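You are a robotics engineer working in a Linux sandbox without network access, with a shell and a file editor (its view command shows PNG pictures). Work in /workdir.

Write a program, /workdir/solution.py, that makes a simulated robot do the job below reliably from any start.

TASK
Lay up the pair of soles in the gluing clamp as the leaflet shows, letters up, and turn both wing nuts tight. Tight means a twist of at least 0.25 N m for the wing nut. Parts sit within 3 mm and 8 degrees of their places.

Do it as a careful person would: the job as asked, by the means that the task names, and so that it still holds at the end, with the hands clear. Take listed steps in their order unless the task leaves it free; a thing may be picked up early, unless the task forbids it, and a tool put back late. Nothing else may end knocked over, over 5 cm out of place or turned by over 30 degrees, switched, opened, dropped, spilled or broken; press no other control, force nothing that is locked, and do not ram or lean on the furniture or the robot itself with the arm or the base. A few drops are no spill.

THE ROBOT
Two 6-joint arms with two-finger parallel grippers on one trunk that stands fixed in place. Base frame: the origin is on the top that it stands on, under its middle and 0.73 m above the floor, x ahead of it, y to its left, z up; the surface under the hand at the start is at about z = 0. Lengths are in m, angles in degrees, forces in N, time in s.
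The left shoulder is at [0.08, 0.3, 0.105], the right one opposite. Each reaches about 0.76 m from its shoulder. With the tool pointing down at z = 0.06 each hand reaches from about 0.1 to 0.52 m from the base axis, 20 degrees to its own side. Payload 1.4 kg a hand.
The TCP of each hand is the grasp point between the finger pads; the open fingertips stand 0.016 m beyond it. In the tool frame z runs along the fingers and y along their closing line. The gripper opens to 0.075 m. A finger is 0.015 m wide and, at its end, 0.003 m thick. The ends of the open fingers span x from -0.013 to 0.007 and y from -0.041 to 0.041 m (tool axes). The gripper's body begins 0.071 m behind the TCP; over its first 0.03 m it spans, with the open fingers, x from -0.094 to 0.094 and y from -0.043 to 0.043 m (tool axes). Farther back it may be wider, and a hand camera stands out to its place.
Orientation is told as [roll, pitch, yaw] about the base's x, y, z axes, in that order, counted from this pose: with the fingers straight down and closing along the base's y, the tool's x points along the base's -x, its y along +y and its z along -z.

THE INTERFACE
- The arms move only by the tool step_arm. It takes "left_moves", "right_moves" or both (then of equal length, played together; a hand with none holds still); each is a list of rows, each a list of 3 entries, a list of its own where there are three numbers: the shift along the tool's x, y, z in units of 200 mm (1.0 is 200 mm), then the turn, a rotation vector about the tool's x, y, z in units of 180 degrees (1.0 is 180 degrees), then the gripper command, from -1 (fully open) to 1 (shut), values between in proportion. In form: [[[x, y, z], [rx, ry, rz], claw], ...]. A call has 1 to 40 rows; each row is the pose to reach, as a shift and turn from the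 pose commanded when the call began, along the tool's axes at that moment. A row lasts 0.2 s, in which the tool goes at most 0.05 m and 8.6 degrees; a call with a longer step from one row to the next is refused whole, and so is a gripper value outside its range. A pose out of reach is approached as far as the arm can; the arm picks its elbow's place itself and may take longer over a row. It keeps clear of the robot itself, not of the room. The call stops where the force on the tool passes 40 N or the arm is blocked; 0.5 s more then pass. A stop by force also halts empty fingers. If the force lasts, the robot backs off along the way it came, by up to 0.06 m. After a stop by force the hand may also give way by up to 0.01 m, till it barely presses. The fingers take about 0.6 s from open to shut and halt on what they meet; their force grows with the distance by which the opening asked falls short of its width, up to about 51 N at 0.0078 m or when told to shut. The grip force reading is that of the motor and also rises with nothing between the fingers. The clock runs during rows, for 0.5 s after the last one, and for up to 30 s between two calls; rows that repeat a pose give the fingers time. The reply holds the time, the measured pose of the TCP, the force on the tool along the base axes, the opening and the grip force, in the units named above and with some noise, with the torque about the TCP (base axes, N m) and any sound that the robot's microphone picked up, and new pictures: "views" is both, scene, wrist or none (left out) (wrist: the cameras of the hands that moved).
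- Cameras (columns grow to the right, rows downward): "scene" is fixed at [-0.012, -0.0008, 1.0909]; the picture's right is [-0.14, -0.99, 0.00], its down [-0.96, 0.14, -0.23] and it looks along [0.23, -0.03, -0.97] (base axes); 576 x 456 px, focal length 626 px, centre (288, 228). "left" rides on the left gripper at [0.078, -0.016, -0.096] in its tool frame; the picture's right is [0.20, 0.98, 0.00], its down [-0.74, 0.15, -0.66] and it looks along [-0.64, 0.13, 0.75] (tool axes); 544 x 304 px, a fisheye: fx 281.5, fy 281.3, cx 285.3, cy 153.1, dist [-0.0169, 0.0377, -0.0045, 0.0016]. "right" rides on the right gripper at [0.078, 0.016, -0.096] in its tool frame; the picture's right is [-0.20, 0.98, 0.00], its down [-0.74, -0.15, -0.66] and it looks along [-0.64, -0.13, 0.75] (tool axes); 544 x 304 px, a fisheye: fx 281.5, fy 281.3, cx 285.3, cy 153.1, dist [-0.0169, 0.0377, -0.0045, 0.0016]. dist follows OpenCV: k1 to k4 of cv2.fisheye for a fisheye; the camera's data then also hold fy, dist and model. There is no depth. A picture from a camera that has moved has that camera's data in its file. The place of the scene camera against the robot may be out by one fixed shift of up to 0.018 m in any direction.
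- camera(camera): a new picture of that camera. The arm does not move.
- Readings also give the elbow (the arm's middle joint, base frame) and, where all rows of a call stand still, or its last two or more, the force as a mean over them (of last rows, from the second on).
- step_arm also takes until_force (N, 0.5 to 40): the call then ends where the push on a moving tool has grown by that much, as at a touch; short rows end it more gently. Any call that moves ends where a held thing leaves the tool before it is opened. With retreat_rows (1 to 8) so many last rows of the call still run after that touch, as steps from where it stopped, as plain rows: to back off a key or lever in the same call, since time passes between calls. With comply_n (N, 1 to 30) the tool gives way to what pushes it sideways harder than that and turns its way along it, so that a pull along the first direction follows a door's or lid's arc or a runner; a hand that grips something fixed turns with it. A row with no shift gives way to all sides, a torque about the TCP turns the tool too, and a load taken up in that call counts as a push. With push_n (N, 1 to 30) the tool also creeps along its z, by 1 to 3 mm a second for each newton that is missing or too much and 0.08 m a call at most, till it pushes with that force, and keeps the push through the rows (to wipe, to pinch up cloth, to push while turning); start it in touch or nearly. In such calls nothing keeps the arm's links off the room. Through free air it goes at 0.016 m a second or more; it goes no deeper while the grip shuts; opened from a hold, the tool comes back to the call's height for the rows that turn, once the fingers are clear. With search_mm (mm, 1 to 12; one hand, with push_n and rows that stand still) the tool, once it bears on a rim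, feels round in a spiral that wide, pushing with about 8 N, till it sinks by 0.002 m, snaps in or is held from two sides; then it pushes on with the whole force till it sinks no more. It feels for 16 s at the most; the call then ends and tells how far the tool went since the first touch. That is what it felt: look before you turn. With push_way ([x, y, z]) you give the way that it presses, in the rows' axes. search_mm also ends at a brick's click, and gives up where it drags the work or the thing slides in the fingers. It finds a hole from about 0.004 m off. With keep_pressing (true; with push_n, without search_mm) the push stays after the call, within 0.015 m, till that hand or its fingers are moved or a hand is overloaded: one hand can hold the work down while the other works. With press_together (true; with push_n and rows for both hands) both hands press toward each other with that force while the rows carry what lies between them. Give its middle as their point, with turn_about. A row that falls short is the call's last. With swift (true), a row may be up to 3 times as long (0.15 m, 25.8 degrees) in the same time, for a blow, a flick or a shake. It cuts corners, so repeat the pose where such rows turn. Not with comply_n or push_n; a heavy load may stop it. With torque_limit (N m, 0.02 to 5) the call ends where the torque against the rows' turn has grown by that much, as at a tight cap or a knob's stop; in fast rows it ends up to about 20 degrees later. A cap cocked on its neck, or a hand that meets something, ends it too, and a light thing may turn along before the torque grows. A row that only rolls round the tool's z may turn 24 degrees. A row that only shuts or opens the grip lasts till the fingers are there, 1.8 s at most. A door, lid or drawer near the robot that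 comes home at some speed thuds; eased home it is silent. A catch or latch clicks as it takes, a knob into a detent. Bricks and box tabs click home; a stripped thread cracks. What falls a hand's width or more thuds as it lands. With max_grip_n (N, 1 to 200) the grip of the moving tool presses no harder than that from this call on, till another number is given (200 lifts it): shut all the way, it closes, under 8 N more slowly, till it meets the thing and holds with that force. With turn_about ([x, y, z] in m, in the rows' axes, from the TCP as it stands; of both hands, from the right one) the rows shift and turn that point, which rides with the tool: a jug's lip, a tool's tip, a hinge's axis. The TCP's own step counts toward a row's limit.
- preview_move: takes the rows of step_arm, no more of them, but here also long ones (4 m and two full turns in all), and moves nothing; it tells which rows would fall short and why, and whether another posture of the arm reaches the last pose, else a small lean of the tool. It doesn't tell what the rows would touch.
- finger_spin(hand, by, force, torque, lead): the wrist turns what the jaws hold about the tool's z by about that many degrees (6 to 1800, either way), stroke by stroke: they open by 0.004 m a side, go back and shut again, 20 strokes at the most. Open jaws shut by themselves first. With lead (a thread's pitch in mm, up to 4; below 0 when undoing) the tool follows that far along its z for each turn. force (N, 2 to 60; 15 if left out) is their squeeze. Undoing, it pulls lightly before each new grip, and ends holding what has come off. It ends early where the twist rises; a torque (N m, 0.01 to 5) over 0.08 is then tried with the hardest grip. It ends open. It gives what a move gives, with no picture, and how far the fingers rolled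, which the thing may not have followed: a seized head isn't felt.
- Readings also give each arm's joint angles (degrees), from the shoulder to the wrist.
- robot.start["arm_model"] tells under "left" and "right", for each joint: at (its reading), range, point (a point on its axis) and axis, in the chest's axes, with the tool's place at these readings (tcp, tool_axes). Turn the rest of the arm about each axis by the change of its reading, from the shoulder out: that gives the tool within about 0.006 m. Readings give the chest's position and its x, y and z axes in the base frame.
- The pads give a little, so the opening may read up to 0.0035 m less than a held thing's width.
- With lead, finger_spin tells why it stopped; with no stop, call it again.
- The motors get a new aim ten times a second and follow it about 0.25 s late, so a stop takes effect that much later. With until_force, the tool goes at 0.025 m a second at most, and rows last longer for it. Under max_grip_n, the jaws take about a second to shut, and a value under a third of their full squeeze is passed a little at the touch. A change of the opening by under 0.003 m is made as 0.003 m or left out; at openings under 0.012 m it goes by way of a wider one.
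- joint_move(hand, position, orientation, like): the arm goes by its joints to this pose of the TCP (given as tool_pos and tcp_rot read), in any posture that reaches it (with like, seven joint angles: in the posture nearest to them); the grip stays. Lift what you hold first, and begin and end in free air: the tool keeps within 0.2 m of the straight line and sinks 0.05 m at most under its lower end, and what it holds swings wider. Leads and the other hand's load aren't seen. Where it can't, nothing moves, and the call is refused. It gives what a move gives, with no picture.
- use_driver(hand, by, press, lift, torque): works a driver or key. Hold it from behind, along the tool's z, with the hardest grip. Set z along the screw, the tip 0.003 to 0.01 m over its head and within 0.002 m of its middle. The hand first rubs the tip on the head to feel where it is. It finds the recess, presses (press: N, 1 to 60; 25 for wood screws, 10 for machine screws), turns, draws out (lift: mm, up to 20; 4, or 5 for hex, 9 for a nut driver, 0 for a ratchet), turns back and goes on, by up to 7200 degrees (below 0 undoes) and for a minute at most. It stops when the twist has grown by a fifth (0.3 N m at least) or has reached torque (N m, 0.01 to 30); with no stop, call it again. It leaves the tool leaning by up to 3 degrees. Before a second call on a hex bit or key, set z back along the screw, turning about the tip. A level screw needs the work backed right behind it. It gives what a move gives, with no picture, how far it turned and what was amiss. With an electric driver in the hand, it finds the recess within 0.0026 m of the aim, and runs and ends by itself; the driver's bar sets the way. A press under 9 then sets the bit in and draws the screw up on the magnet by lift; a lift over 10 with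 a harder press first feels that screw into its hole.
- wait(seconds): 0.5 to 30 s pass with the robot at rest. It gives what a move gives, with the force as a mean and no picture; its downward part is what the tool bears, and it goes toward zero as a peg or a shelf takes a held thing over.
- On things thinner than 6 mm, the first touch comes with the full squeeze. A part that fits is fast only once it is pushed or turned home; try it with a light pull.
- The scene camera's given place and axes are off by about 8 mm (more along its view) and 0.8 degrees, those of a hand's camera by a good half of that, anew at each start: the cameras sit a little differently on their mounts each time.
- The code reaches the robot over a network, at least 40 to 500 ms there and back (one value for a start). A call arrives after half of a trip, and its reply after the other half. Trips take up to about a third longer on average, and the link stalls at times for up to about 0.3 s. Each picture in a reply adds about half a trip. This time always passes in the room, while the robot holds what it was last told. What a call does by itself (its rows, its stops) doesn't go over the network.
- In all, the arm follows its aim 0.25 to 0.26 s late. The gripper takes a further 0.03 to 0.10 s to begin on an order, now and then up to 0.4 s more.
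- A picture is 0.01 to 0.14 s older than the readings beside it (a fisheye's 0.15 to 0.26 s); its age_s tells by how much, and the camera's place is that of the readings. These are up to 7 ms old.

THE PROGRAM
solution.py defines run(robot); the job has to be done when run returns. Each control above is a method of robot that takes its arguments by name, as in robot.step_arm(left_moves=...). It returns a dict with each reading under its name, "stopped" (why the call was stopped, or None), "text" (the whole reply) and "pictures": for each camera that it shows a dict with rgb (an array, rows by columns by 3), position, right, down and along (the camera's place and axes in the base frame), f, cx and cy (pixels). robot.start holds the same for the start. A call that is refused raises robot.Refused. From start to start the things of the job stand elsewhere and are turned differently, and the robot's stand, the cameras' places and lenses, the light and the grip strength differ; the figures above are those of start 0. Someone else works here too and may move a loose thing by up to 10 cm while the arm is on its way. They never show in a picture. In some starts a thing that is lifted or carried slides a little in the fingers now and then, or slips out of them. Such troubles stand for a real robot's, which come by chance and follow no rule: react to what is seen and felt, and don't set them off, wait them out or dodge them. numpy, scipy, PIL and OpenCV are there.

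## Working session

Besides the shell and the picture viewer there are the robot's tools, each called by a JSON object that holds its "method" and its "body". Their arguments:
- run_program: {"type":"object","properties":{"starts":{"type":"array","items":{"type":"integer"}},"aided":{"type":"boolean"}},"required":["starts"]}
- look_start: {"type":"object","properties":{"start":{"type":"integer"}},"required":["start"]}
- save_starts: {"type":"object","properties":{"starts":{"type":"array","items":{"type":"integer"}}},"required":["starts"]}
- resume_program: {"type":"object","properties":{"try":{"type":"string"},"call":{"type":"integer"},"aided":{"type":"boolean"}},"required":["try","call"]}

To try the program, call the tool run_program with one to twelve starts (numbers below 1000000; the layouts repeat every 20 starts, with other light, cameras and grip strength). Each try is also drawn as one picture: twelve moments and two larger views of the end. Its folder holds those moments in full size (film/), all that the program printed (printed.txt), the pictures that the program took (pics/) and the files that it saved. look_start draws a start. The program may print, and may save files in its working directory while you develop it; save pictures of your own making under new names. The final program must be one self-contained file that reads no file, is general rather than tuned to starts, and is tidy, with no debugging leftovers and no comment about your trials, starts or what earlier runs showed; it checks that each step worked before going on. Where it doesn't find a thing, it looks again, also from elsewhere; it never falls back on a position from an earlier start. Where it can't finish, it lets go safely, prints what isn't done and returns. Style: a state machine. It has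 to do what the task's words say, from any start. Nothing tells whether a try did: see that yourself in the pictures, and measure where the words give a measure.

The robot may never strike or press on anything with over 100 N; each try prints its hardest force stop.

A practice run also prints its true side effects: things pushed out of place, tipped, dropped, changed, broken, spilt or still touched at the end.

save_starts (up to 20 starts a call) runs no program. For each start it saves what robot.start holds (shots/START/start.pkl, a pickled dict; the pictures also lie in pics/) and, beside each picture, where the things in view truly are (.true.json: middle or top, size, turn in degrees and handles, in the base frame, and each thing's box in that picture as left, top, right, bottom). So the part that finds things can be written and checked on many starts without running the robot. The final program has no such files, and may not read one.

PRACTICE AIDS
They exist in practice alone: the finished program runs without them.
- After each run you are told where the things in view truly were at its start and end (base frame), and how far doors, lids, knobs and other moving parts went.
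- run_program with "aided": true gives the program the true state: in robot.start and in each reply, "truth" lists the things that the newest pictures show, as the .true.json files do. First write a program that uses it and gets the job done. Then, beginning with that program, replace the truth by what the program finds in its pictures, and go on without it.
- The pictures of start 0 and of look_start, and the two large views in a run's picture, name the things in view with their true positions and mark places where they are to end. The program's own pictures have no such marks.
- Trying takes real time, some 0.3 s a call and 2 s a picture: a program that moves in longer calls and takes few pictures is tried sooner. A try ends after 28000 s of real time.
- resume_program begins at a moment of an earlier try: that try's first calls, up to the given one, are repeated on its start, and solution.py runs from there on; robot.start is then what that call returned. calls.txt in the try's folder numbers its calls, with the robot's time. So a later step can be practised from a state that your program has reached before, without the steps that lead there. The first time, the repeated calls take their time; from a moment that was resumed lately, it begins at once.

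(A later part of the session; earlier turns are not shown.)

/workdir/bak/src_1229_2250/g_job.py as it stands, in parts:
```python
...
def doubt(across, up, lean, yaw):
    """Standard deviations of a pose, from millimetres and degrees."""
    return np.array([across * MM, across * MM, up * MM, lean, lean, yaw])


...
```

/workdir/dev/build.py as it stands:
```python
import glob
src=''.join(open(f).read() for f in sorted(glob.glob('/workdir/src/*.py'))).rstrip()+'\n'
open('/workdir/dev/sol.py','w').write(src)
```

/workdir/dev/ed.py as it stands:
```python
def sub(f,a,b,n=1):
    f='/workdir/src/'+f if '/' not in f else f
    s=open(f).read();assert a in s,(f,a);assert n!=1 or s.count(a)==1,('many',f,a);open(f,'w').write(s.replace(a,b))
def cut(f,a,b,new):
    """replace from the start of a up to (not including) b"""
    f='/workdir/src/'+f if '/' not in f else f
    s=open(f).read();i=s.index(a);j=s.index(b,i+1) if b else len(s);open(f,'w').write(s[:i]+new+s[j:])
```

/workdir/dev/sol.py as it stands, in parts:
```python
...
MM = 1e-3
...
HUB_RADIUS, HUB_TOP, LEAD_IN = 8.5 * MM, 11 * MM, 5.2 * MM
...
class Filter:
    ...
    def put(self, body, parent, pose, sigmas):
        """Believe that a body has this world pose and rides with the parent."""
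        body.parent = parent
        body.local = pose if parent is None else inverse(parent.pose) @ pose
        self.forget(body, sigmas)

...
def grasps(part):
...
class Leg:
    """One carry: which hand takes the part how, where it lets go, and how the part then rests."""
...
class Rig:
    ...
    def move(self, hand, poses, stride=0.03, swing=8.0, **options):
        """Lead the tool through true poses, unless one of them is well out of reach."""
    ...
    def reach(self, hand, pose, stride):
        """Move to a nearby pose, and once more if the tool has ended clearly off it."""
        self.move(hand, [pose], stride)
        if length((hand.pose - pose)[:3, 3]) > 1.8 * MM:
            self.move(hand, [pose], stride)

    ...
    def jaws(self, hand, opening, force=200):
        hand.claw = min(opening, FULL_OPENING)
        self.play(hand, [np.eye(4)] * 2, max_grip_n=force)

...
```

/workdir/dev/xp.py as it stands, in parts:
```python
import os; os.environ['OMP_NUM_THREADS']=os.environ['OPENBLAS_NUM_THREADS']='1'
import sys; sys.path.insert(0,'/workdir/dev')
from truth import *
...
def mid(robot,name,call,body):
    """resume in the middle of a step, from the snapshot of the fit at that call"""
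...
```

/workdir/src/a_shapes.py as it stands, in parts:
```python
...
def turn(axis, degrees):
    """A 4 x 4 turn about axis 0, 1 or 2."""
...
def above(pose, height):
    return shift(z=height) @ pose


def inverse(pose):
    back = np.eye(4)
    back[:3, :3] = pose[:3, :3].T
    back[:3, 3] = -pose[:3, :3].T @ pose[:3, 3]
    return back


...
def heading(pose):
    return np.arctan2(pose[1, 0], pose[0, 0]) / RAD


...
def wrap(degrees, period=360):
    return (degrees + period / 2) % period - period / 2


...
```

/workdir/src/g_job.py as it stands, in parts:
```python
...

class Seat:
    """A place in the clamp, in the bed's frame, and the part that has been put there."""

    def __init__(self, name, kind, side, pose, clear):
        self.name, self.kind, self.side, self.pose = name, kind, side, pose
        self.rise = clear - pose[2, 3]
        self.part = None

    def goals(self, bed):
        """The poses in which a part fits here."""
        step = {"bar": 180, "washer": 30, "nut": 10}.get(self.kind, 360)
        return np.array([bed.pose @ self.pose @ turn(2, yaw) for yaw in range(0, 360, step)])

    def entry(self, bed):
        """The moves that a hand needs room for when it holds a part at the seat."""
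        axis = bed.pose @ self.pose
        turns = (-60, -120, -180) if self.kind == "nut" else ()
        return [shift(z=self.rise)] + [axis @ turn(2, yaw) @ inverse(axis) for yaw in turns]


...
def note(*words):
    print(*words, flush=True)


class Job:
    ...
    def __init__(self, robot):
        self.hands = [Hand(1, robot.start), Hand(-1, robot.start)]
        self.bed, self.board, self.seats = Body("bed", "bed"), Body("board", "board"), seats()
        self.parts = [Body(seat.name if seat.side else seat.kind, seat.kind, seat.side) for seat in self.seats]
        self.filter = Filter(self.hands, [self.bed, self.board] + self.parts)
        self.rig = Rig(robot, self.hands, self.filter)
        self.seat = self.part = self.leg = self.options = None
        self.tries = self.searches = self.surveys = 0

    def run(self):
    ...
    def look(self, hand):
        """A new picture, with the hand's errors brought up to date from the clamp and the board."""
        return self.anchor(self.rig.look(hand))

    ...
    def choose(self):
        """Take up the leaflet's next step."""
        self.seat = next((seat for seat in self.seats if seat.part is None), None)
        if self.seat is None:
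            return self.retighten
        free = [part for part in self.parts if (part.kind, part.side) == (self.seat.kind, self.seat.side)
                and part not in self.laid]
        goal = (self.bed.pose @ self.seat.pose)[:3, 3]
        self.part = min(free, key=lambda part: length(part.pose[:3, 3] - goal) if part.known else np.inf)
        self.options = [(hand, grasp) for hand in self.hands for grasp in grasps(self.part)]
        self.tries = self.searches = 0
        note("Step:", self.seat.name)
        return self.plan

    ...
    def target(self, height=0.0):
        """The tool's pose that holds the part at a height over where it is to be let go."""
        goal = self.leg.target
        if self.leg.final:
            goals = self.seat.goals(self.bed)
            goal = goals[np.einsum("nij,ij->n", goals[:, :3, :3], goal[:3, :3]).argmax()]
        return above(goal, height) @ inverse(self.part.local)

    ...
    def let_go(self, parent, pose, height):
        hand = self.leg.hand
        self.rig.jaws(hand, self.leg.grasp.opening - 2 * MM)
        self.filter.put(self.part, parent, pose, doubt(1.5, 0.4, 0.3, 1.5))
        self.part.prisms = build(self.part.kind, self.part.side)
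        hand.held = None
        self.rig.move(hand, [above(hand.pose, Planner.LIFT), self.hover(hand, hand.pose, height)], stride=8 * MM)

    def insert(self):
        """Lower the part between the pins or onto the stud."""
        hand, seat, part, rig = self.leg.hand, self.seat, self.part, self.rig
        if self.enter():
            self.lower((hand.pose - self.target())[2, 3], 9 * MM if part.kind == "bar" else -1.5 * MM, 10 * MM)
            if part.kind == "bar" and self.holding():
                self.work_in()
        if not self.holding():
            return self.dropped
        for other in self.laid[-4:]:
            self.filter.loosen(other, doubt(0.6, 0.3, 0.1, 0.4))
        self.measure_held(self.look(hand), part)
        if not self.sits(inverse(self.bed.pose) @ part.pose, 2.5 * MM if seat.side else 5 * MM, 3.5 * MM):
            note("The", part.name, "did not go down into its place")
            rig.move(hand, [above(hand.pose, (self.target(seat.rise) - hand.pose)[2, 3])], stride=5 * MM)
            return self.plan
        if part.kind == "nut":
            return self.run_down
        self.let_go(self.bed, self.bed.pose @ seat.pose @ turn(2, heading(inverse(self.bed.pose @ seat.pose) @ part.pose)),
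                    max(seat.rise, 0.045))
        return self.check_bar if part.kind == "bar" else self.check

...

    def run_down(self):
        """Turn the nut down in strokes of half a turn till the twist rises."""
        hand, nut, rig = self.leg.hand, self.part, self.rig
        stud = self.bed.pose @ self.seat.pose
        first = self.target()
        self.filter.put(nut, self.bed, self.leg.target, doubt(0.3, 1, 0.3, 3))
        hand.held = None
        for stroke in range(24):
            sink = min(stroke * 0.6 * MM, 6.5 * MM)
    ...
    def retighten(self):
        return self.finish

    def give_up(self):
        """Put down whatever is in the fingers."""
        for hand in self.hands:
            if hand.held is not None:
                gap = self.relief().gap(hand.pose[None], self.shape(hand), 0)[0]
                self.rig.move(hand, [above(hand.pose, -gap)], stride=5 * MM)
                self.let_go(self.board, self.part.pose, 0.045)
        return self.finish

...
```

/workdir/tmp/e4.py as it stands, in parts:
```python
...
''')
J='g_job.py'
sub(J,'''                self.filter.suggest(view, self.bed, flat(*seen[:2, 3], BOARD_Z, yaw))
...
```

```bash
cd /workdir; cat > tmp/e5.py <<'E'
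import sys; sys.path.insert(0,'/workdir/dev')
from ed import *
cut('g_job.py','    def run_down(self):','    def give_up(self):','''    def start_thread(self):
        """Leave the nut to the stud, and keep the grip for the first stroke."""
        self.first = inverse(self.stud) @ self.target()
        self.strokes, self.snug = 0, False
        self.filter.put(self.part, self.bed, self.stud @ self.first @ self.part.local, doubt(0.3, 1, 0.3, 3))
        self.leg.hand.held = None
        return self.run_down

    @property
    def stud(self):
        return self.bed.pose @ self.seat.pose

    @property
    def turned(self):
        """How far the hand has gone clockwise in this stroke."""
        return 90 - wrap(heading(inverse(self.stud) @ self.leg.hand.pose) - heading(self.first) + 90)

    def swept(self, pose, start, end):
        """The pose carried clockwise round the stud from one angle to another."""
        angles = np.linspace(start, end, int(abs(end - start) / 7.5) + 2)[1:]
        return [self.stud @ turn(2, -angle) @ inverse(self.stud) @ pose for angle in angles]

    def run_down(self):
        """Give the nut half a turn, unless it comes to bear; the first strokes press it into the thread."""
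        hand = self.leg.hand
        options = {"push_n": 5} if self.strokes % STROKES < 2 else {}
        self.snug = not self.rig.move(hand, self.swept(hand.pose, 0, 180), torque_limit=TIGHT, **options)
        return self.tighten if self.snug else self.regrip

    def tighten(self):
        """Go on slowly with the stroke till the nut stands a firm twist."""
        hand = self.leg.hand
        for _ in range(12):
            if self.turned > 170:
                break
            self.rig.move(hand, self.swept(hand.pose, 0, min(176 - self.turned, 60)), swing=2, torque_limit=2 * TIGHT)
            self.rig.move(hand, self.swept(hand.pose, 0, 4))
            note("tighten", self.strokes, self.turned, hand.torque, hand.force, "yaw", heading(hand.pose))
            if hand.torque[2] > FIRM:
                return self.release if self.strokes >= FEWEST_STROKES else self.back_off
        return self.regrip

    def regrip(self):
        """Open, turn back and take the hub anew, as much lower as the nut has gone."""
        hand, rig = self.leg.hand, self.rig
        note("stroke", self.strokes, self.turned, "z", (hand.pose - self.stud @ self.first)[2, 3] * 1000, hand.torque, hand.force)
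        self.strokes += 1
        sink = RUN if self.snug and self.strokes > FEWEST_STROKES else min(self.strokes % STROKES * PITCH / 2, RUN)
        rig.jaws(hand, 0.06)
        if self.strokes == 2 * STROKES:
            return self.leave_nut
        rig.move(hand, self.swept(above(self.stud @ self.first, -sink), self.turned, 0))
        if self.strokes % 3 == 0:
            self.look(hand)
        rig.reach(hand, above(self.stud @ self.first, -sink), 3 * MM)
        rig.jaws(hand, 0)
        if hand.width < 1.4 * HUB_RADIUS:
            return self.leave_nut
        return self.tighten if self.snug else self.run_down

    def back_off(self):
        """The nut has jammed high on the stud: undo the stroke and begin it anew."""
        hand = self.leg.hand
        self.tries += 4
        self.rig.move(hand, self.swept(hand.pose, self.turned, self.turned) + self.swept(hand.pose, 0, -self.turned))
        return self.run_down if self.tries < self.TRIES else self.leave_nut

    def leave_nut(self):
        """The thread has not taken the nut: look where it is."""
        note("The nut did not run down the stud")
        self.let_go(self.board, self.part.pose, 0.045)
        return self.search

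    def release(self):
        """Let go of the tight nut."""
        hand = self.leg.hand
        pose = above(self.stud, -RUN) @ turn(2, heading(inverse(self.stud) @ hand.pose) + WING_LAG)
        self.rig.jaws(hand, 0.06)
        self.filter.put(self.part, self.bed, pose, doubt(0.3, 0.5, 0.3, 3))
        self.rig.move(hand, [above(hand.pose, 0.03)], stride=8 * MM)
        self.seat.part = self.part
        return self.choose

''')
sub('g_job.py','self.swept(hand.pose, self.turned, self.turned) + ','')
sub('g_job.py','''            return self.run_down
        self.let_go(self.bed''','''            return self.start_thread
        self.let_go(self.bed''')
sub('g_job.py','return self.retighten','return self.finish')
sub('g_job.py','''        self.seat = self.part = self.leg = self.options = None
        self.tries = self.searches = self.surveys = 0
''','''        self.seat = self.part = self.leg = self.options = self.first = None
        self.tries = self.searches = self.surveys = self.strokes = 0
        self.snug = False
''')
sub('g_job.py','''

class Seat:''','''# The thread: its pitch, how far a nut runs down it, and the half turns that this may take.
PITCH, RUN, FEWEST_STROKES, STROKES = 1.25 * MM, 7 * MM, 10, 16
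# The twist that counts as tight, and the reading that proves it in spite of the joints' friction (N m).
TIGHT, FIRM = 0.25, 0.65
# A nut trails the turning hand by this angle, with a wing against a finger.
WING_LAG = 21


class Seat:''')
E
python3 tmp/e5.py && python3 dev/build.py && cat > solution.py <<'E'
import os; os.environ['OMP_NUM_THREADS']=os.environ['OPENBLAS_NUM_THREADS']='1'
import sys; sys.path.insert(0,'/workdir/dev')
from xp import *
def body(job,r):
    hand=job.hands[1]
    job.part=[p for p in job.parts if p.kind=='nut' and p.parent is job.bed][0]
    job.leg=Leg(hand,grasps(job.part)[0],job.part.pose)
    job.first=inverse(job.stud)@above(hand.pose,6.5*MM);job.strokes=12;job.snug=False
    job.rig.jaws(hand,0)
    job.run(job.run_down)
def run(robot): mid(robot,'023_start46',494,body)
E
```

```text
(no output)
```

{"method": "resume_program", "body": {"try": "023_start46", "call": 494}}

```text
start 46: the program ran to its end; ended at 1419 s after 129 calls; force stops 0; side effects: none; picture: runs/026_start46/film.png
truly, at the start (base frame, m): steel clamp bed middle [0.243, -0.066, 0.049], turned -90.0 degrees; black left outsole middle [0.241, 0.108, 0.021], turned -3.0 degrees; white left midsole middle [0.241, -0.242, 0.022], turned 2.0 degrees; pink left footbed middle [0.241, 0.206, 0.021], turned -2.0 degrees; left wooden pressure pad middle [0.415, 0.291, 0.019], turned -110.0 degrees; black right outsole middle [0.241, -0.435, 0.021], turned 3.0 degrees; white right midsole middle [0.241, 0.307, 0.022], turned -2.0 degrees; pink right footbed middle [0.241, -0.337, 0.021], turned 2.0 degrees; right wooden pressure pad middle [0.389, -0.426, 0.019], turned -90.0 degrees; red clamp bar middle [0.43, 0.039, 0.015], turned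 -90.0 degrees; white nylon washer middle [0.374, 0.124, 0.014], turned -145.0 degrees; red clamp bar middle [0.43, -0.171, 0.015], turned -90.0 degrees; white nylon washer middle [0.366, -0.282, 0.014], turned 88.0 degrees; wing nut middle [0.381, 0.054, 0.022], turned -90.0 degrees; wing nut middle [0.374, -0.231, 0.019], turned 88.0 degrees; clamp leaflet middle [0.56, -0.08, 0.133], turned -90.0 degrees
truly, at the end (base frame, m): steel clamp bed middle [0.243, -0.067, 0.049], turned -90.0 degrees; black left outsole middle [0.244, -0.015, 0.022], turned 1.0 degrees; white left midsole middle [0.243, -0.014, 0.031], turned 0.0 degrees; pink left footbed middle [0.245, -0.016, 0.04], turned 0.0 degrees; left wooden pressure pad middle [0.244, -0.015, 0.052], turned 0.0 degrees; black right outsole middle [0.241, -0.118, 0.022], turned 0.0 degrees; white right midsole middle [0.242, -0.117, 0.031], turned 0.0 degrees; pink right footbed middle [0.243, -0.117, 0.039], turned -1.0 degrees; right wooden pressure pad middle [0.243, -0.117, 0.052], turned 0.0 degrees; red clamp bar middle [0.201, -0.065, 0.062], turned -90.0 degrees; white nylon washer middle [0.285, -0.067, 0.071], turned -28.0 degrees; red clamp bar middle [0.285, -0.067, 0.062], turned -90.0 degrees; white nylon washer middle [0.201, -0.066, 0.071], turned 162.0 degrees; wing nut middle [0.285, -0.067, 0.087], turned 133.0 degrees; wing nut middle [0.201, -0.066, 0.087], turned 176.0 degrees; teal work board middle [0.293, -0.066, 0.009], turned -90.0 degrees
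[623] The soles are laid up and both wing nuts are tight
```

```bash
cd /workdir; cat runs/026_start46/trace.txt | cut -c1-200; cat runs/026_start46/printed.txt
```

```text
[496] STOP stopped in row 13 (right hand): the torque grew by the amount asked; the commanded pose is now the measured one
[496] run_down -> tighten
[498] ## tighten 12 142.39 [-0.26 -0.03  0.25] [2.5 3.6 2.9] yaw 157.62
[500] ## tighten 12 176.29 [-0.21  0.44  0.57] [4.  4.7 1.3] yaw 123.72
[500] tighten -> regrip
[500] ## stroke 12 176.29 z -6.39 [-0.21  0.44  0.57] [4.  4.7 1.3]
[504] regrip -> tighten
[505] STOP stopped in row 5 (right hand): the torque grew by the amount asked; the commanded pose is now the measured one
[506] ## tighten 13 4.17 [ 0.26 -0.61  0.84] [-4.7 -3.   0.1] yaw -64.16
[506] tighten -> release
[508] release -> choose
[508] t=1099 wall 255
[508] ## Step: heel nut
[508] leg right relay grasp (1.0 16.0 5.5 | yaw 180.0 tilt 90.0) to (332.4 -214.8 19.0 | yaw -179.1 tilt 30.0)
[511]  fit bed q0.60 n218 d2.1mm 0.4deg
[511]  fit nut q0.93 n82 d6.6mm 12.6deg (356.2 -223.7 14.5 | yaw 88.8 tilt 88.9)
[511] approach -> plan
[511] leg right relay grasp (1.0 16.0 5.5 | yaw 180.0 tilt 90.0) to (332.1 -188.9 19.0 | yaw -179.1 tilt 30.0)
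[513]  fit bed q0.72 n208 d0.6mm 0.3deg
[513]  fit nut q0.83 n71 d0.7mm 1.8deg (356.4 -224.1 14.2 | yaw 88.1 tilt 87.9)
[515]  fit bed q0.76 n169 d1.8mm 0.3deg
[515]  fit nut q0.89 n47 d1.0mm 1.1deg (356.1 -224.8 14.2 | yaw 88.9 tilt 88.3)
[519] grip width 10.5 inhand (0.7 16.6 5.5 | yaw 179.9 tilt 90.0)
[521]  fit bed q0.71 n133 d3.5mm 1.0deg
[521] carry -> stand_up
[530] stand_up -> plan
[530] leg right final grasp (0.0 -0.0 18.5 | yaw 180.0 tilt 0.0) to (192.6 -63.2 83.4 | yaw -49.2 tilt 0.2)
[532]  fit bed q0.72 n176 d1.2mm 0.3deg
[532]  fit nut q0.87 n63 d2.1mm 1.1deg (330.8 -191.7 9.8 | yaw -178.1 tilt 0.1)
[534]  fit bed q0.78 n163 d0.7mm 0.2deg
[534]  fit nut q0.91 n57 d0.2mm 0.4deg (331.0 -191.8 9.9 | yaw -177.7 tilt 0.2)
[539]  fit nut q0.80 n51 d0.4mm 0.9deg (330.9 -192.9 27.0 | yaw -177.8 tilt 0.8)
[539] grip width 15.8 inhand (-0.6 -0.0 17.6 | yaw 179.9 tilt 1.0)
[541]  fit bed q0.71 n392 d1.7mm 0.4deg
[541]  fit nut q0.22 n59 d0.0mm 0.0deg seat(-2.3 0.2 15.4 | yaw -140.4 tilt 0.5)
[541]  fit nut q0.31 n52 d0.0mm 0.0deg seat(-2.3 0.2 15.4 | yaw -140.4 tilt 0.5)
[543]  fit bed q0.72 n399 d0.3mm 0.2deg
[543]  fit nut q0.20 n60 d0.0mm 0.0deg seat(-1.4 0.3 14.1 | yaw -140.1 tilt 0.4)
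[543]  fit nut q0.28 n53 d0.0mm 0.0deg seat(-1.4 0.3 14.1 | yaw -140.1 tilt 0.4)
[550]  fit bed q0.68 n404 d1.2mm 0.3deg
[550]  fit nut q0.25 n53 d0.0mm 0.0deg seat(-0.2 -0.5 0.8 | yaw -139.6 tilt 0.2)
[550]  fit nut q0.22 n55 d0.0mm 0.0deg seat(-0.2 -0.5 0.8 | yaw -139.6 tilt 0.2)
[550] insert -> start_thread
[550] start_thread -> run_down
[551] run_down -> regrip
[551] ## stroke 0 178.85 z -0.53 [-0.06 -0.17  0.04] [ 0.1 -0.5  5.2]
[555] regrip -> run_down
[556] run_down -> regrip
[556] ## stroke 1 180.08 z -4.23 [-0.14 -0.09  0.05] [1.9 1.  7.2]
[560] regrip -> run_down
[561] run_down -> regrip
[561] ## stroke 2 180.19 z -3.56 [-0.04 -0.08  0.06] [ 1.5  2.4 -0.1]
[564]  fit bed q0.57 n425 d1.4mm 0.3deg
[566] regrip -> run_down
[567] run_down -> regrip
[567] ## stroke 3 179.78 z -2.96 [-0.32 -0.02  0.06] [ 1.4  3.4 -0.1]
[571] regrip -> run_down
[572] run_down -> regrip
[572] ## stroke 4 179.68 z -2.68 [-0.4  -0.1   0.05] [2.  3.8 0.9]
[576] regrip -> run_down
[577] run_down -> regrip
[577] ## stroke 5 179.58 z -4.43 [0.01 0.09 0.09] [2.6 1.9 0. ]
[580]  fit bed q0.57 n422 d1.3mm 0.3deg
[582] regrip -> run_down
[583] run_down -> regrip
[583] ## stroke 6 179.37 z -4.26 [-0.33 -0.03  0.04] [-0.7  0.4 -1.1]
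[587] regrip -> run_down
[588] run_down -> regrip
[588] ## stroke 7 179.96 z -4.53 [0.1  0.1  0.06] [2.4 2.5 0.5]
[592] regrip -> run_down
[593] run_down -> regrip
[593] ## stroke 8 179.49 z -5.34 [ 0.21 -0.07  0.02] [1.7 1.9 0.3]
[596]  fit bed q0.58 n431 d0.8mm 0.2deg
[598] regrip -> run_down
[599] run_down -> regrip
[599] ## stroke 9 179.43 z -6.13 [ 0.35 -0.17  0.03] [ 0.1  0.9 -1. ]
[603] regrip -> run_down
[604] run_down -> regrip
[604] ## stroke 10 179.83 z -7.27 [ 0.37 -0.14 -0.07] [-4.3 -3.6 -2.7]
[608] regrip -> run_down
[609] run_down -> regrip
[609] ## stroke 11 179.42 z -6.89 [-0.17  0.06  0.13] [ 1.6  2.2 -0.6]
[612]  fit bed q0.58 n444 d1.6mm 0.3deg
[614] regrip -> run_down
[615] STOP stopped in row 13 (right hand): the torque grew by the amount asked; the commanded pose is now the measured one
[615] run_down -> tighten
[616] STOP stopped in row 36 (right hand): the torque grew by the amount asked; the commanded pose is now the measured one
[617] ## tighten 12 137.58 [-0.35  0.17  0.34] [2.7 4.8 3.2] yaw 172.62
[618] STOP stopped in row 11 (right hand): the torque grew by the amount asked; the commanded pose is now the measured one
[619] ## tighten 12 150.44 [-0.81  0.19  0.87] [1.3 5.7 2.2] yaw 159.75
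[619] tighten -> release
[621] release -> choose
[621] t=1411 wall 878
[621] choose -> finish
[623] ## The soles are laid up and both wing nuts are tight
[623] finish -> None
[623] wall 883s clock 1418.3 cpu 5
[623] The soles are laid up and both wing nuts are tight
```

{"method": "run_program", "body": {"starts": [102,103,105,107,108,109,100,115]}}

```text
start 102: the program ran to its end; ended at 1214 s after 630 calls; force stops 1, the hardest at 41 N; side effects: none; picture: runs/027_start102/film.png
truly, at the start (base frame, m): steel clamp bed middle [0.293, -0.116, 0.049], turned -90.0 degrees; black left outsole middle [0.291, 0.058, 0.021], turned -3.0 degrees; white left midsole middle [0.291, -0.292, 0.022], turned 2.0 degrees; pink left footbed middle [0.291, 0.156, 0.021], turned -2.0 degrees; left wooden pressure pad middle [0.452, 0.212, 0.019], turned 90.0 degrees; black right outsole middle [0.291, -0.485, 0.021], turned 3.0 degrees; white right midsole middle [0.291, 0.257, 0.022], turned -2.0 degrees; pink right footbed middle [0.291, -0.387, 0.021], turned 2.0 degrees; right wooden pressure pad middle [0.479, -0.507, 0.019], turned 161.0 degrees; red clamp bar middle [0.48, -0.011, 0.015], turned -90.0 degrees; white nylon washer middle [0.431, -0.081, 0.014], turned -90.0 degrees; red clamp bar middle [0.48, -0.221, 0.015], turned -90.0 degrees; white nylon washer middle [0.431, -0.151, 0.014], turned -90.0 degrees; wing nut middle [0.41, 0.069, 0.019], turned 78.0 degrees; wing nut middle [0.431, -0.236, 0.022], turned -90.0 degrees; teal work board middle [0.343, -0.116, 0.009], turned -90.0 degrees
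truly, at the end (base frame, m): steel clamp bed middle [0.293, -0.116, 0.049], turned -90.0 degrees; black left outsole middle [0.293, -0.065, 0.022], turned 1.0 degrees; white left midsole middle [0.292, -0.065, 0.031], turned 0.0 degrees; pink left footbed middle [0.293, -0.065, 0.04], turned 1.0 degrees; left wooden pressure pad middle [0.293, -0.065, 0.052], turned 0.0 degrees; black right outsole middle [0.291, -0.168, 0.022], turned 0.0 degrees; white right midsole middle [0.293, -0.167, 0.031], turned 0.0 degrees; pink right footbed middle [0.292, -0.168, 0.039], turned 0.0 degrees; right wooden pressure pad middle [0.293, -0.169, 0.052], turned 0.0 degrees; red clamp bar middle [0.251, -0.117, 0.062], turned -90.0 degrees; white nylon washer middle [0.251, -0.117, 0.071], turned 88.0 degrees; red clamp bar middle [0.335, -0.116, 0.062], turned -90.0 degrees; white nylon washer middle [0.335, -0.116, 0.071], turned -74.0 degrees; wing nut middle [0.251, -0.116, 0.087], turned -16.0 degrees; wing nut middle [0.335, -0.117, 0.087], turned -66.0 degrees; teal work board middle [0.343, -0.116, 0.009], turned -90.0 degrees
[335] The bar did not go down into its place
[630] The soles are laid up and both wing nuts are tight

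start 103: the program ran to its end; ended at 1253 s after 617 calls; force stops 0; side effects: none; picture: runs/027_start103/film.png
truly, at the start (base frame, m): steel clamp bed middle [0.243, -0.066, 0.049], turned -90.0 degrees; black left outsole middle [0.241, 0.108, 0.021], turned -3.0 degrees; white left midsole middle [0.241, -0.242, 0.022], turned 2.0 degrees; pink left footbed middle [0.241, 0.206, 0.021], turned -2.0 degrees; left wooden pressure pad middle [0.416, 0.287, 0.019], turned 143.0 degrees; black right outsole middle [0.241, -0.435, 0.021], turned 3.0 degrees; white right midsole middle [0.241, 0.307, 0.022], turned -2.0 degrees; pink right footbed middle [0.241, -0.337, 0.021], turned 2.0 degrees; right wooden pressure pad middle [0.414, -0.393, 0.019], turned -45.0 degrees; red clamp bar middle [0.43, 0.039, 0.015], turned -90.0 degrees; white nylon washer middle [0.381, -0.031, 0.014], turned -90.0 degrees; red clamp bar middle [0.43, -0.171, 0.015], turned -90.0 degrees; white nylon washer middle [0.381, -0.101, 0.014], turned -90.0 degrees; wing nut middle [0.352, 0.145, 0.019], turned 70.0 degrees; wing nut middle [0.365, -0.156, 0.019], turned 113.0 degrees; clamp leaflet middle [0.56, -0.08, 0.133], turned -90.0 degrees
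truly, at the end (base frame, m): steel clamp bed middle [0.243, -0.067, 0.049], turned -90.0 degrees; black left outsole middle [0.243, -0.015, 0.022], turned 1.0 degrees; white left midsole middle [0.243, -0.015, 0.031], turned 0.0 degrees; pink left footbed middle [0.244, -0.016, 0.04], turned 0.0 degrees; left wooden pressure pad middle [0.245, -0.015, 0.052], turned -1.0 degrees; black right outsole middle [0.242, -0.119, 0.022], turned 0.0 degrees; white right midsole middle [0.243, -0.118, 0.031], turned -1.0 degrees; pink right footbed middle [0.244, -0.118, 0.039], turned -1.0 degrees; right wooden pressure pad middle [0.244, -0.119, 0.052], turned -1.0 degrees; red clamp bar middle [0.202, -0.067, 0.062], turned -91.0 degrees; white nylon washer middle [0.201, -0.066, 0.071], turned 51.0 degrees; red clamp bar middle [0.286, -0.068, 0.062], turned -91.0 degrees; white nylon washer middle [0.285, -0.068, 0.071], turned -101.0 degrees; wing nut middle [0.201, -0.067, 0.087], turned 163.0 degrees; wing nut middle [0.285, -0.067, 0.087], turned -49.0 degrees; teal work board middle [0.293, -0.066, 0.009], turned -90.0 degrees
[617] The soles are laid up and both wing nuts are tight

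start 105: the program ran to its end; ended at 1268 s after 662 calls; force stops 3, the hardest at 46 N; side effects: none; picture: runs/027_start105/film.png
truly, at the start (base frame, m): steel clamp bed middle [0.293, -0.116, 0.049], turned -90.0 degrees; black left outsole middle [0.291, 0.058, 0.021], turned -3.0 degrees; white left midsole middle [0.291, -0.292, 0.022], turned 2.0 degrees; pink left footbed middle [0.291, 0.156, 0.021], turned -2.0 degrees; left wooden pressure pad middle [0.475, 0.233, 0.019], turned 27.0 degrees; black right outsole middle [0.291, -0.485, 0.021], turned 3.0 degrees; white right midsole middle [0.291, 0.257, 0.022], turned -2.0 degrees; pink right footbed middle [0.291, -0.387, 0.021], turned 2.0 degrees; right wooden pressure pad middle [0.487, -0.453, 0.019], turned -167.0 degrees; red clamp bar middle [0.48, -0.011, 0.015], turned -90.0 degrees; white nylon washer middle [0.415, -0.327, 0.014], turned -47.0 degrees; red clamp bar middle [0.48, -0.221, 0.015], turned -90.0 degrees; white nylon washer middle [0.419, 0.099, 0.014], turned -97.0 degrees; wing nut middle [0.431, 0.004, 0.022], turned -90.0 degrees; wing nut middle [0.412, -0.276, 0.019], turned 147.0 degrees; teal work board middle [0.343, -0.116, 0.009], turned -90.0 degrees
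truly, at the end (base frame, m): steel clamp bed middle [0.293, -0.117, 0.049], turned -90.0 degrees; black left outsole middle [0.293, -0.065, 0.022], turned 1.0 degrees; white left midsole middle [0.293, -0.064, 0.031], turned 0.0 degrees; pink left footbed middle [0.294, -0.065, 0.04], turned 0.0 degrees; left wooden pressure pad middle [0.294, -0.064, 0.052], turned 0.0 degrees; black right outsole middle [0.292, -0.167, 0.022], turned 0.0 degrees; white right midsole middle [0.292, -0.167, 0.031], turned 1.0 degrees; pink right footbed middle [0.291, -0.167, 0.039], turned 0.0 degrees; right wooden pressure pad middle [0.293, -0.167, 0.052], turned 0.0 degrees; red clamp bar middle [0.335, -0.116, 0.062], turned -90.0 degrees; white nylon washer middle [0.251, -0.115, 0.071], turned 135.0 degrees; red clamp bar middle [0.252, -0.116, 0.062], turned -90.0 degrees; white nylon washer middle [0.335, -0.116, 0.071], turned -31.0 degrees; wing nut middle [0.335, -0.117, 0.087], turned 131.0 degrees; wing nut middle [0.251, -0.116, 0.087], turned 145.0 degrees; teal work board middle [0.343, -0.116, 0.009], turned -90.0 degrees
[307] The bar did not go down into its place
[350] The bar did not go down into its place
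[662] The soles are laid up and both wing nuts are tight

start 107: the program ran to its end; ended at 1279 s after 621 calls; force stops 0; side effects: none; picture: runs/027_start107/film.png
truly, at the start (base frame, m): steel clamp bed middle [0.293, -0.116, 0.049], turned -90.0 degrees; black left outsole middle [0.291, 0.058, 0.021], turned -3.0 degrees; white left midsole middle [0.291, -0.292, 0.022], turned 2.0 degrees; pink left footbed middle [0.291, 0.156, 0.021], turned -2.0 degrees; left wooden pressure pad middle [0.469, 0.253, 0.019], turned 112.0 degrees; black right outsole middle [0.291, -0.485, 0.021], turned 3.0 degrees; white right midsole middle [0.291, 0.257, 0.022], turned -2.0 degrees; pink right footbed middle [0.291, -0.387, 0.021], turned 2.0 degrees; right wooden pressure pad middle [0.47, -0.487, 0.019], turned 105.0 degrees; red clamp bar middle [0.48, -0.011, 0.015], turned -90.0 degrees; white nylon washer middle [0.422, -0.038, 0.014], turned -74.0 degrees; red clamp bar middle [0.48, -0.221, 0.015], turned -90.0 degrees; white nylon washer middle [0.431, -0.151, 0.014], turned -90.0 degrees; wing nut middle [0.418, 0.053, 0.019], turned -74.0 degrees; wing nut middle [0.431, -0.236, 0.022], turned -90.0 degrees; teal work board middle [0.343, -0.116, 0.009], turned -90.0 degrees
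truly, at the end (base frame, m): steel clamp bed middle [0.292, -0.117, 0.049], turned -90.0 degrees; black left outsole middle [0.293, -0.065, 0.022], turned 1.0 degrees; white left midsole middle [0.292, -0.064, 0.031], turned 0.0 degrees; pink left footbed middle [0.293, -0.066, 0.04], turned 1.0 degrees; left wooden pressure pad middle [0.294, -0.064, 0.052], turned -1.0 degrees; black right outsole middle [0.291, -0.167, 0.022], turned 0.0 degrees; white right midsole middle [0.292, -0.167, 0.031], turned 0.0 degrees; pink right footbed middle [0.293, -0.167, 0.039], turned 0.0 degrees; right wooden pressure pad middle [0.293, -0.168, 0.052], turned -1.0 degrees; red clamp bar middle [0.251, -0.116, 0.062], turned -91.0 degrees; white nylon washer middle [0.251, -0.115, 0.071], turned 89.0 degrees; red clamp bar middle [0.335, -0.117, 0.062], turned -91.0 degrees; white nylon washer middle [0.334, -0.117, 0.071], turned -100.0 degrees; wing nut middle [0.25, -0.116, 0.087], turned -26.0 degrees; wing nut middle [0.334, -0.117, 0.087], turned -73.0 degrees; teal work board middle [0.343, -0.116, 0.009], turned -90.0 degrees
[327] The bar did not go down into its place
[621] The soles are laid up and both wing nuts are tight

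start 108: the program ran to its end; ended at 1325 s after 659 calls; force stops 0; side effects: none; picture: runs/027_start108/film.png
truly, at the start (base frame, m): steel clamp bed middle [0.293, -0.116, 0.049], turned -90.0 degrees; black left outsole middle [0.291, 0.058, 0.021], turned -3.0 degrees; white left midsole middle [0.291, -0.292, 0.022], turned 2.0 degrees; pink left footbed middle [0.291, 0.156, 0.021], turned -2.0 degrees; left wooden pressure pad middle [0.452, 0.212, 0.019], turned 90.0 degrees; black right outsole middle [0.291, -0.485, 0.021], turned 3.0 degrees; white right midsole middle [0.291, 0.257, 0.022], turned -2.0 degrees; pink right footbed middle [0.291, -0.387, 0.021], turned 2.0 degrees; right wooden pressure pad middle [0.455, -0.466, 0.019], turned -101.0 degrees; red clamp bar middle [0.48, -0.011, 0.015], turned -90.0 degrees; white nylon washer middle [0.417, -0.049, 0.014], turned 40.0 degrees; red clamp bar middle [0.48, -0.221, 0.015], turned -90.0 degrees; white nylon washer middle [0.409, -0.115, 0.014], turned 83.0 degrees; wing nut middle [0.431, 0.004, 0.022], turned -90.0 degrees; wing nut middle [0.421, -0.281, 0.019], turned -50.0 degrees; teal work board middle [0.343, -0.116, 0.009], turned -90.0 degrees
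truly, at the end (base frame, m): steel clamp bed middle [0.293, -0.117, 0.049], turned -90.0 degrees; black left outsole middle [0.292, -0.065, 0.022], turned 0.0 degrees; white left midsole middle [0.292, -0.066, 0.031], turned -1.0 degrees; pink left footbed middle [0.294, -0.066, 0.039], turned 0.0 degrees; left wooden pressure pad middle [0.293, -0.066, 0.052], turned 0.0 degrees; black right outsole middle [0.292, -0.169, 0.022], turned -1.0 degrees; white right midsole middle [0.292, -0.168, 0.03], turned -1.0 degrees; pink right footbed middle [0.292, -0.169, 0.039], turned -1.0 degrees; right wooden pressure pad middle [0.293, -0.169, 0.052], turned 0.0 degrees; red clamp bar middle [0.252, -0.117, 0.062], turned -90.0 degrees; white nylon washer middle [0.252, -0.116, 0.071], turned 134.0 degrees; red clamp bar middle [0.334, -0.116, 0.062], turned 90.0 degrees; white nylon washer middle [0.334, -0.116, 0.071], turned 128.0 degrees; wing nut middle [0.251, -0.117, 0.087], turned 14.0 degrees; wing nut middle [0.335, -0.117, 0.087], turned -65.0 degrees; teal work board middle [0.343, -0.116, 0.009], turned -90.0 degrees
[355] The washer did not go down into its place
[659] The soles are laid up and both wing nuts are tight

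start 109: the program ran to its end; ended at 1219 s after 618 calls; force stops 2, the hardest at 45 N; side effects: none; picture: runs/027_start109/film.png
truly, at the start (base frame, m): steel clamp bed middle [0.254, -0.082, 0.049], turned 2.0 degrees; black left outsole middle [0.291, 0.058, 0.021], turned -3.0 degrees; white left midsole middle [0.291, -0.292, 0.022], turned 2.0 degrees; pink left footbed middle [0.291, 0.156, 0.021], turned -2.0 degrees; left wooden pressure pad middle [0.476, 0.233, 0.019], turned 164.0 degrees; black right outsole middle [0.291, -0.485, 0.021], turned 3.0 degrees; white right midsole middle [0.291, 0.257, 0.022], turned -2.0 degrees; pink right footbed middle [0.291, -0.387, 0.021], turned 2.0 degrees; right wooden pressure pad middle [0.492, -0.479, 0.019], turned 179.0 degrees; red clamp bar middle [0.48, -0.011, 0.015], turned -90.0 degrees; white nylon washer middle [0.431, -0.081, 0.014], turned -90.0 degrees; red clamp bar middle [0.48, -0.221, 0.015], turned -90.0 degrees; white nylon washer middle [0.431, -0.151, 0.014], turned -90.0 degrees; wing nut middle [0.431, 0.004, 0.022], turned -90.0 degrees; wing nut middle [0.431, -0.236, 0.022], turned -90.0 degrees; teal work board middle [0.343, -0.116, 0.009], turned -90.0 degrees
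truly, at the end (base frame, m): steel clamp bed middle [0.254, -0.082, 0.049], turned 2.0 degrees; black left outsole middle [0.203, -0.085, 0.022], turned 92.0 degrees; white left midsole middle [0.203, -0.085, 0.031], turned 92.0 degrees; pink left footbed middle [0.204, -0.083, 0.039], turned 93.0 degrees; left wooden pressure pad middle [0.202, -0.084, 0.052], turned 91.0 degrees; black right outsole middle [0.306, -0.081, 0.022], turned 91.0 degrees; white right midsole middle [0.305, -0.079, 0.031], turned 91.0 degrees; pink right footbed middle [0.306, -0.081, 0.04], turned 91.0 degrees; right wooden pressure pad middle [0.306, -0.081, 0.052], turned 92.0 degrees; red clamp bar middle [0.253, -0.041, 0.062], turned -179.0 degrees; white nylon washer middle [0.252, -0.041, 0.071], turned 118.0 degrees; red clamp bar middle [0.256, -0.125, 0.062], turned -178.0 degrees; white nylon washer middle [0.256, -0.125, 0.071], turned -83.0 degrees; wing nut middle [0.253, -0.04, 0.087], turned 143.0 degrees; wing nut middle [0.256, -0.124, 0.087], turned -45.0 degrees; teal work board middle [0.343, -0.116, 0.009], turned -90.0 degrees
[301] The bar did not go down into its place
[618] The soles are laid up and both wing nuts are tight

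start 100: the program ran to its end; ended at 1219 s after 618 calls; force stops 3, the hardest at 44 N; side effects: none; picture: runs/027_start100/film.png
truly, at the start (base frame, m): steel clamp bed middle [0.188, -0.064, 0.049], turned -84.0 degrees; black left outsole middle [0.241, 0.108, 0.021], turned -3.0 degrees; white left midsole middle [0.241, -0.242, 0.022], turned 2.0 degrees; pink left footbed middle [0.241, 0.206, 0.021], turned -2.0 degrees; left wooden pressure pad middle [0.421, 0.248, 0.019], turned -84.0 degrees; black right outsole middle [0.241, -0.435, 0.021], turned 3.0 degrees; white right midsole middle [0.241, 0.307, 0.022], turned -2.0 degrees; pink right footbed middle [0.241, -0.337, 0.021], turned 2.0 degrees; right wooden pressure pad middle [0.43, -0.373, 0.019], turned -26.0 degrees; red clamp bar middle [0.43, 0.039, 0.015], turned -90.0 degrees; white nylon washer middle [0.381, 0.0, 0.014], turned -99.0 degrees; red clamp bar middle [0.43, -0.171, 0.015], turned -90.0 degrees; white nylon washer middle [0.378, -0.055, 0.014], turned -81.0 degrees; wing nut middle [0.357, 0.109, 0.019], turned -176.0 degrees; wing nut middle [0.371, -0.229, 0.019], turned 96.0 degrees; clamp leaflet middle [0.56, -0.08, 0.133], turned -90.0 degrees
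truly, at the end (base frame, m): steel clamp bed middle [0.188, -0.064, 0.049], turned -84.0 degrees; black left outsole middle [0.182, -0.013, 0.022], turned 7.0 degrees; white left midsole middle [0.182, -0.012, 0.031], turned 7.0 degrees; pink left footbed middle [0.182, -0.013, 0.04], turned 6.0 degrees; left wooden pressure pad middle [0.182, -0.013, 0.052], turned 6.0 degrees; black right outsole middle [0.192, -0.115, 0.022], turned 7.0 degrees; white right midsole middle [0.193, -0.116, 0.031], turned 7.0 degrees; pink right footbed middle [0.193, -0.115, 0.039], turned 6.0 degrees; right wooden pressure pad middle [0.193, -0.115, 0.052], turned 7.0 degrees; red clamp bar middle [0.229, -0.06, 0.062], turned -84.0 degrees; white nylon washer middle [0.148, -0.069, 0.071], turned 59.0 degrees; red clamp bar middle [0.146, -0.068, 0.062], turned -84.0 degrees; white nylon washer middle [0.229, -0.059, 0.071], turned -94.0 degrees; wing nut middle [0.23, -0.06, 0.087], turned 142.0 degrees; wing nut middle [0.146, -0.069, 0.087], turned 162.0 degrees; teal work board middle [0.293, -0.066, 0.009], turned -90.0 degrees
[291] The bar did not go down into its place
[304] The bar did not go down into its place
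[618] The soles are laid up and both wing nuts are tight

start 115: the program ran to its end; ended at 1358 s after 670 calls; force stops 0; side effects: none; picture: runs/027_start115/film.png
truly, at the start (base frame, m): steel clamp bed middle [0.214, -0.108, 0.049], turned 178.0 degrees; black left outsole middle [0.291, 0.058, 0.021], turned -3.0 degrees; white left midsole middle [0.291, -0.292, 0.022], turned 2.0 degrees; pink left footbed middle [0.291, 0.156, 0.021], turned -2.0 degrees; left wooden pressure pad middle [0.477, 0.211, 0.019], turned 140.0 degrees; black right outsole middle [0.291, -0.485, 0.021], turned 3.0 degrees; white right midsole middle [0.291, 0.257, 0.022], turned -2.0 degrees; pink right footbed middle [0.291, -0.387, 0.021], turned 2.0 degrees; right wooden pressure pad middle [0.489, -0.465, 0.019], turned 157.0 degrees; red clamp bar middle [0.48, -0.011, 0.015], turned -90.0 degrees; white nylon washer middle [0.431, -0.081, 0.014], turned -90.0 degrees; red clamp bar middle [0.48, -0.221, 0.015], turned -90.0 degrees; white nylon washer middle [0.431, -0.151, 0.014], turned -90.0 degrees; wing nut middle [0.41, 0.044, 0.019], turned -173.0 degrees; wing nut middle [0.406, -0.305, 0.019], turned -45.0 degrees; teal work board middle [0.343, -0.116, 0.009], turned -90.0 degrees
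truly, at the end (base frame, m): steel clamp bed middle [0.214, -0.109, 0.049], turned 178.0 degrees; black left outsole middle [0.266, -0.109, 0.022], turned -92.0 degrees; white left midsole middle [0.265, -0.11, 0.031], turned -92.0 degrees; pink left footbed middle [0.266, -0.109, 0.039], turned -92.0 degrees; left wooden pressure pad middle [0.265, -0.111, 0.052], turned -93.0 degrees; black right outsole middle [0.163, -0.106, 0.022], turned -92.0 degrees; white right midsole middle [0.164, -0.105, 0.03], turned -91.0 degrees; pink right footbed middle [0.164, -0.105, 0.039], turned -91.0 degrees; right wooden pressure pad middle [0.164, -0.106, 0.052], turned -91.0 degrees; red clamp bar middle [0.216, -0.067, 0.062], turned -3.0 degrees; white nylon washer middle [0.216, -0.067, 0.071], turned 146.0 degrees; red clamp bar middle [0.213, -0.15, 0.062], turned 178.0 degrees; white nylon washer middle [0.214, -0.15, 0.071], turned 96.0 degrees; wing nut middle [0.216, -0.067, 0.087], turned 33.0 degrees; wing nut middle [0.213, -0.151, 0.087], turned -43.0 degrees; teal work board middle [0.343, -0.116, 0.009], turned -90.0 degrees
[202] The left footbed lies out of place
[670] The soles are laid up and both wing nuts are tight
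```

```bash
cd /workdir; sort -k4 -n tmp/mem.txt | tail -2; tail -1 tmp/mem.txt; for s in 102 103 105 107 108 109 100 115; do echo == $s; grep -h "STOP\|SOUND\|TEXT\|## [A-Z][a-z]* [a-z]" runs/027_start$s/trace.txt | grep -v "torque grew" | cut -c1-170; grep -h "## tighten" runs/027_start$s/trace.txt | cut -c1-120; tail -1 runs/027_start$s/trace.txt; done
```

```text
03:34:50 Mem: 3984 1966 1991 13 260 2017 17 0.35
03:35:20 Mem: 3984 1996 1961 13 260 1988 17 0.21
04:06:21 Mem: 3984 281 3788 13 76 3702 1 0.00
== 102
[332] STOP stopped in row 4 (right hand): the force on the tool passed its limit at 41 N (the readings are from after the stop); the commanded pose is now the measured on
[335] ## The bar did not go down into its place
[630] ## The soles are laid up and both wing nuts are tight
[504] ## tighten 12 154.62 [0.02 0.02 0.3 ] [5.  1.7 1.4] yaw 125.97
[506] ## tighten 12 177.71 [-0.03  0.04  0.29] [ 4.7  2.9 -0.1] yaw 102.88
[512] ## tighten 13 3.46 [ 0.15 -0.5   0.86] [-6.5 -3.4 -0.1] yaw -82.85
[624] ## tighten 12 137.84 [-0.34  0.25  0.38] [3.7 4.1 2.2] yaw 152.86
[626] ## tighten 12 142.34 [-0.71  0.63  0.91] [2.3 4.6 1.4] yaw 148.37
[630] wall 2606s clock 1214.2 cpu 78
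== 103
[614] TEXT chest axes: [[1.0, 0.0, 0.0], [0.0, 1.0, 0.0], [0.0, 0.0, 1.0]]
[617] ## The soles are laid up and both wing nuts are tight
[490] ## tighten 12 134.44 [-0.23  0.12  0.34] [3.7 3.8 2.5] yaw 154.35
[492] ## tighten 12 174.71 [-0.25  0.4   0.63] [ 1.8  0.2 -0.3] yaw 114.07
[498] ## tighten 13 1.17 [ 0.37 -0.74  1.11] [-6.4 -5.2 -4.6] yaw -72.38
[611] ## tighten 12 132.51 [-0.4   0.2   0.38] [2.6 4.6 2.2] yaw 165.97
[613] ## tighten 12 153.13 [-0.75  0.62  0.92] [4.4 3.6 1.4] yaw 145.35
[617] wall 2205s clock 1252.6 cpu 66
== 105
[306] STOP stopped in row 13 (right hand): the force on the tool passed its limit at 41 N (the readings are from after the stop); the commanded pose is now the measured o
[307] ## The bar did not go down into its place
[348] STOP stopped in row 4 (right hand): the force on the tool passed its limit at 40 N (the readings are from after the stop); the commanded pose is now the measured on
[349] STOP stopped in row 26 (right hand): the force on the tool passed its limit at 46 N (the readings are from after the stop); the commanded pose is now the measured o
[350] ## The bar did not go down into its place
[662] ## The soles are laid up and both wing nuts are tight
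[528] ## tighten 12 133.84 [-0.39  0.11  0.36] [3.3 3.8 2.7] yaw 154.99
[530] ## tighten 12 175.23 [-0.35  0.26  0.58] [ 4.9  2.9 -0.3] yaw 113.60
[536] ## tighten 13 -0.03 [ 0.45 -0.74  1.1 ] [-6.7 -3.3  0.3] yaw -71.13
[656] ## tighten 12 152.42 [-0.21  0.22  0.35] [3.7 2.7 1.8] yaw 136.94
[658] ## tighten 12 161.51 [-0.51  0.75  0.86] [5.6 2.4 3.5] yaw 127.85
[662] wall 2497s clock 1268.3 cpu 71
== 107
[327] ## The bar did not go down into its place
[490] TEXT chest axes: [[1.0, 0.0, 0.0], [0.0, 1.0, 0.0], [0.0, 0.0, 1.0]]
[621] ## The soles are laid up and both wing nuts are tight
[487] ## tighten 12 136.15 [-0.14  0.08  0.36] [0.8 1.5 0.8] yaw 144.14
[489] ## tighten 12 175.34 [-0.23  0.34  0.63] [5.9 2.6 1.8] yaw 104.95
[495] ## tighten 13 6.33 [-0.17 -0.11  0.36] [-3.2 -1.5  1.2] yaw -86.03
[497] ## tighten 13 10.41 [ 0.19 -0.76  0.86] [-6.5 -2.6 -0.7] yaw -90.12
[615] ## tighten 12 136.56 [-0.34  0.13  0.44] [-0.8  2.  -0.4] yaw 153.30
[617] ## tighten 12 152.05 [-0.51  0.84  0.92] [ 5.7  3.9 -1.4] yaw 137.81
[621] wall 2275s clock 1279.3 cpu 66
== 108
[355] ## The washer did not go down into its place
[659] ## The soles are laid up and both wing nuts are tight
[485] ## tighten 12 133.42 [-0.31 -0.08  0.4 ] [2.7 3.3 1.8] yaw 145.77
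[487] ## tighten 12 176.29 [-0.3   0.38  0.53] [4.5 1.9 2.7] yaw 102.90
[493] ## tighten 13 7.61 [ 0.07 -0.76  0.8 ] [-3.6  1.4  0.1] yaw -88.41
[653] ## tighten 12 66.66 [-0.33 -0.15  0.4 ] [-4.1  1.   1.2] yaw -137.05
[655] ## tighten 12 113.38 [-0.56 -0.09  0.73] [2.  5.7 1.4] yaw 176.24
[659] wall 2488s clock 1325.2 cpu 95
== 109
[300] STOP stopped in row 8 (right hand): the force on the tool passed its limit at 43 N (the readings are from after the stop); the commanded pose is now the measured on
[301] ## The bar did not go down into its place
[351] STOP stopped in row 4 (right hand): the force on the tool passed its limit at 45 N (the readings are from after the stop); the commanded pose is now the measured on
[618] ## The soles are laid up and both wing nuts are tight
[518] ## tighten 12 118.59 [-0.4  -0.05  0.36] [-0.3  3.   1.1] yaw -177.73
[520] ## tighten 12 174.71 [-0.25  0.33  0.72] [ 5.7  3.6 -0.3] yaw 126.15
[612] ## tighten 12 123.45 [-0.37  0.38  0.43] [1.4 0.5 1.4] yaw 167.95
[614] ## tighten 12 173.75 [-0.25  0.33  0.73] [1.5 0.9 0.8] yaw 117.64
[618] wall 2180s clock 1218.6 cpu 65
== 100
[289] STOP stopped in row 4 (right hand): the force on the tool passed its limit at 41 N (the readings are from after the stop); the commanded pose is now the measured on
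[290] STOP stopped in row 20 (right hand): the force on the tool passed its limit at 44 N (the readings are from after the stop); the commanded pose is now the measured o
[291] ## The bar did not go down into its place
[303] STOP stopped in row 16 (right hand): the force on the tool passed its limit at 42 N (the readings are from after the stop); the commanded pose is now the measured o
[304] ## The bar did not go down into its place
[618] ## The soles are laid up and both wing nuts are tight
[488] ## tighten 12 145.29 [-0.29 -0.25  0.28] [-2.2  2.3  0.7] yaw 160.91
[490] ## tighten 12 177.17 [-0.09  0.14  0.4 ] [0.4 0.7 0.7] yaw 129.02
[496] ## tighten 13 1.48 [ 0.62 -0.6   0.9 ] [-5.6 -7.3  0.8] yaw -55.28
[612] ## tighten 12 137.58 [-0.41  0.1   0.39] [3.6 5.  4.8] yaw 178.14
[614] ## tighten 12 171.33 [-0.72  0.53  0.98] [3.3 0.8 0.4] yaw 144.39
[618] wall 2439s clock 1219.2 cpu 71
== 115
[202] ## The left footbed lies out of place
[670] ## The soles are laid up and both wing nuts are tight
[552] ## tighten 12 149.05 [-0.29 -0.11  0.31] [3.  3.8 1.9] yaw 139.82
[554] ## tighten 12 171.30 [-0.09  0.89  0.92] [5.9 0.6 0.1] yaw 117.57
[664] ## tighten 12 63.36 [ 0.21 -0.66  0.5 ] [-7.2 -4.   0.3] yaw -114.81
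[666] ## tighten 12 112.43 [-0.7  -0.25  0.79] [0.6 7.6 3.2] yaw -163.89
[670] wall 2391s clock 1358.4 cpu 70
```

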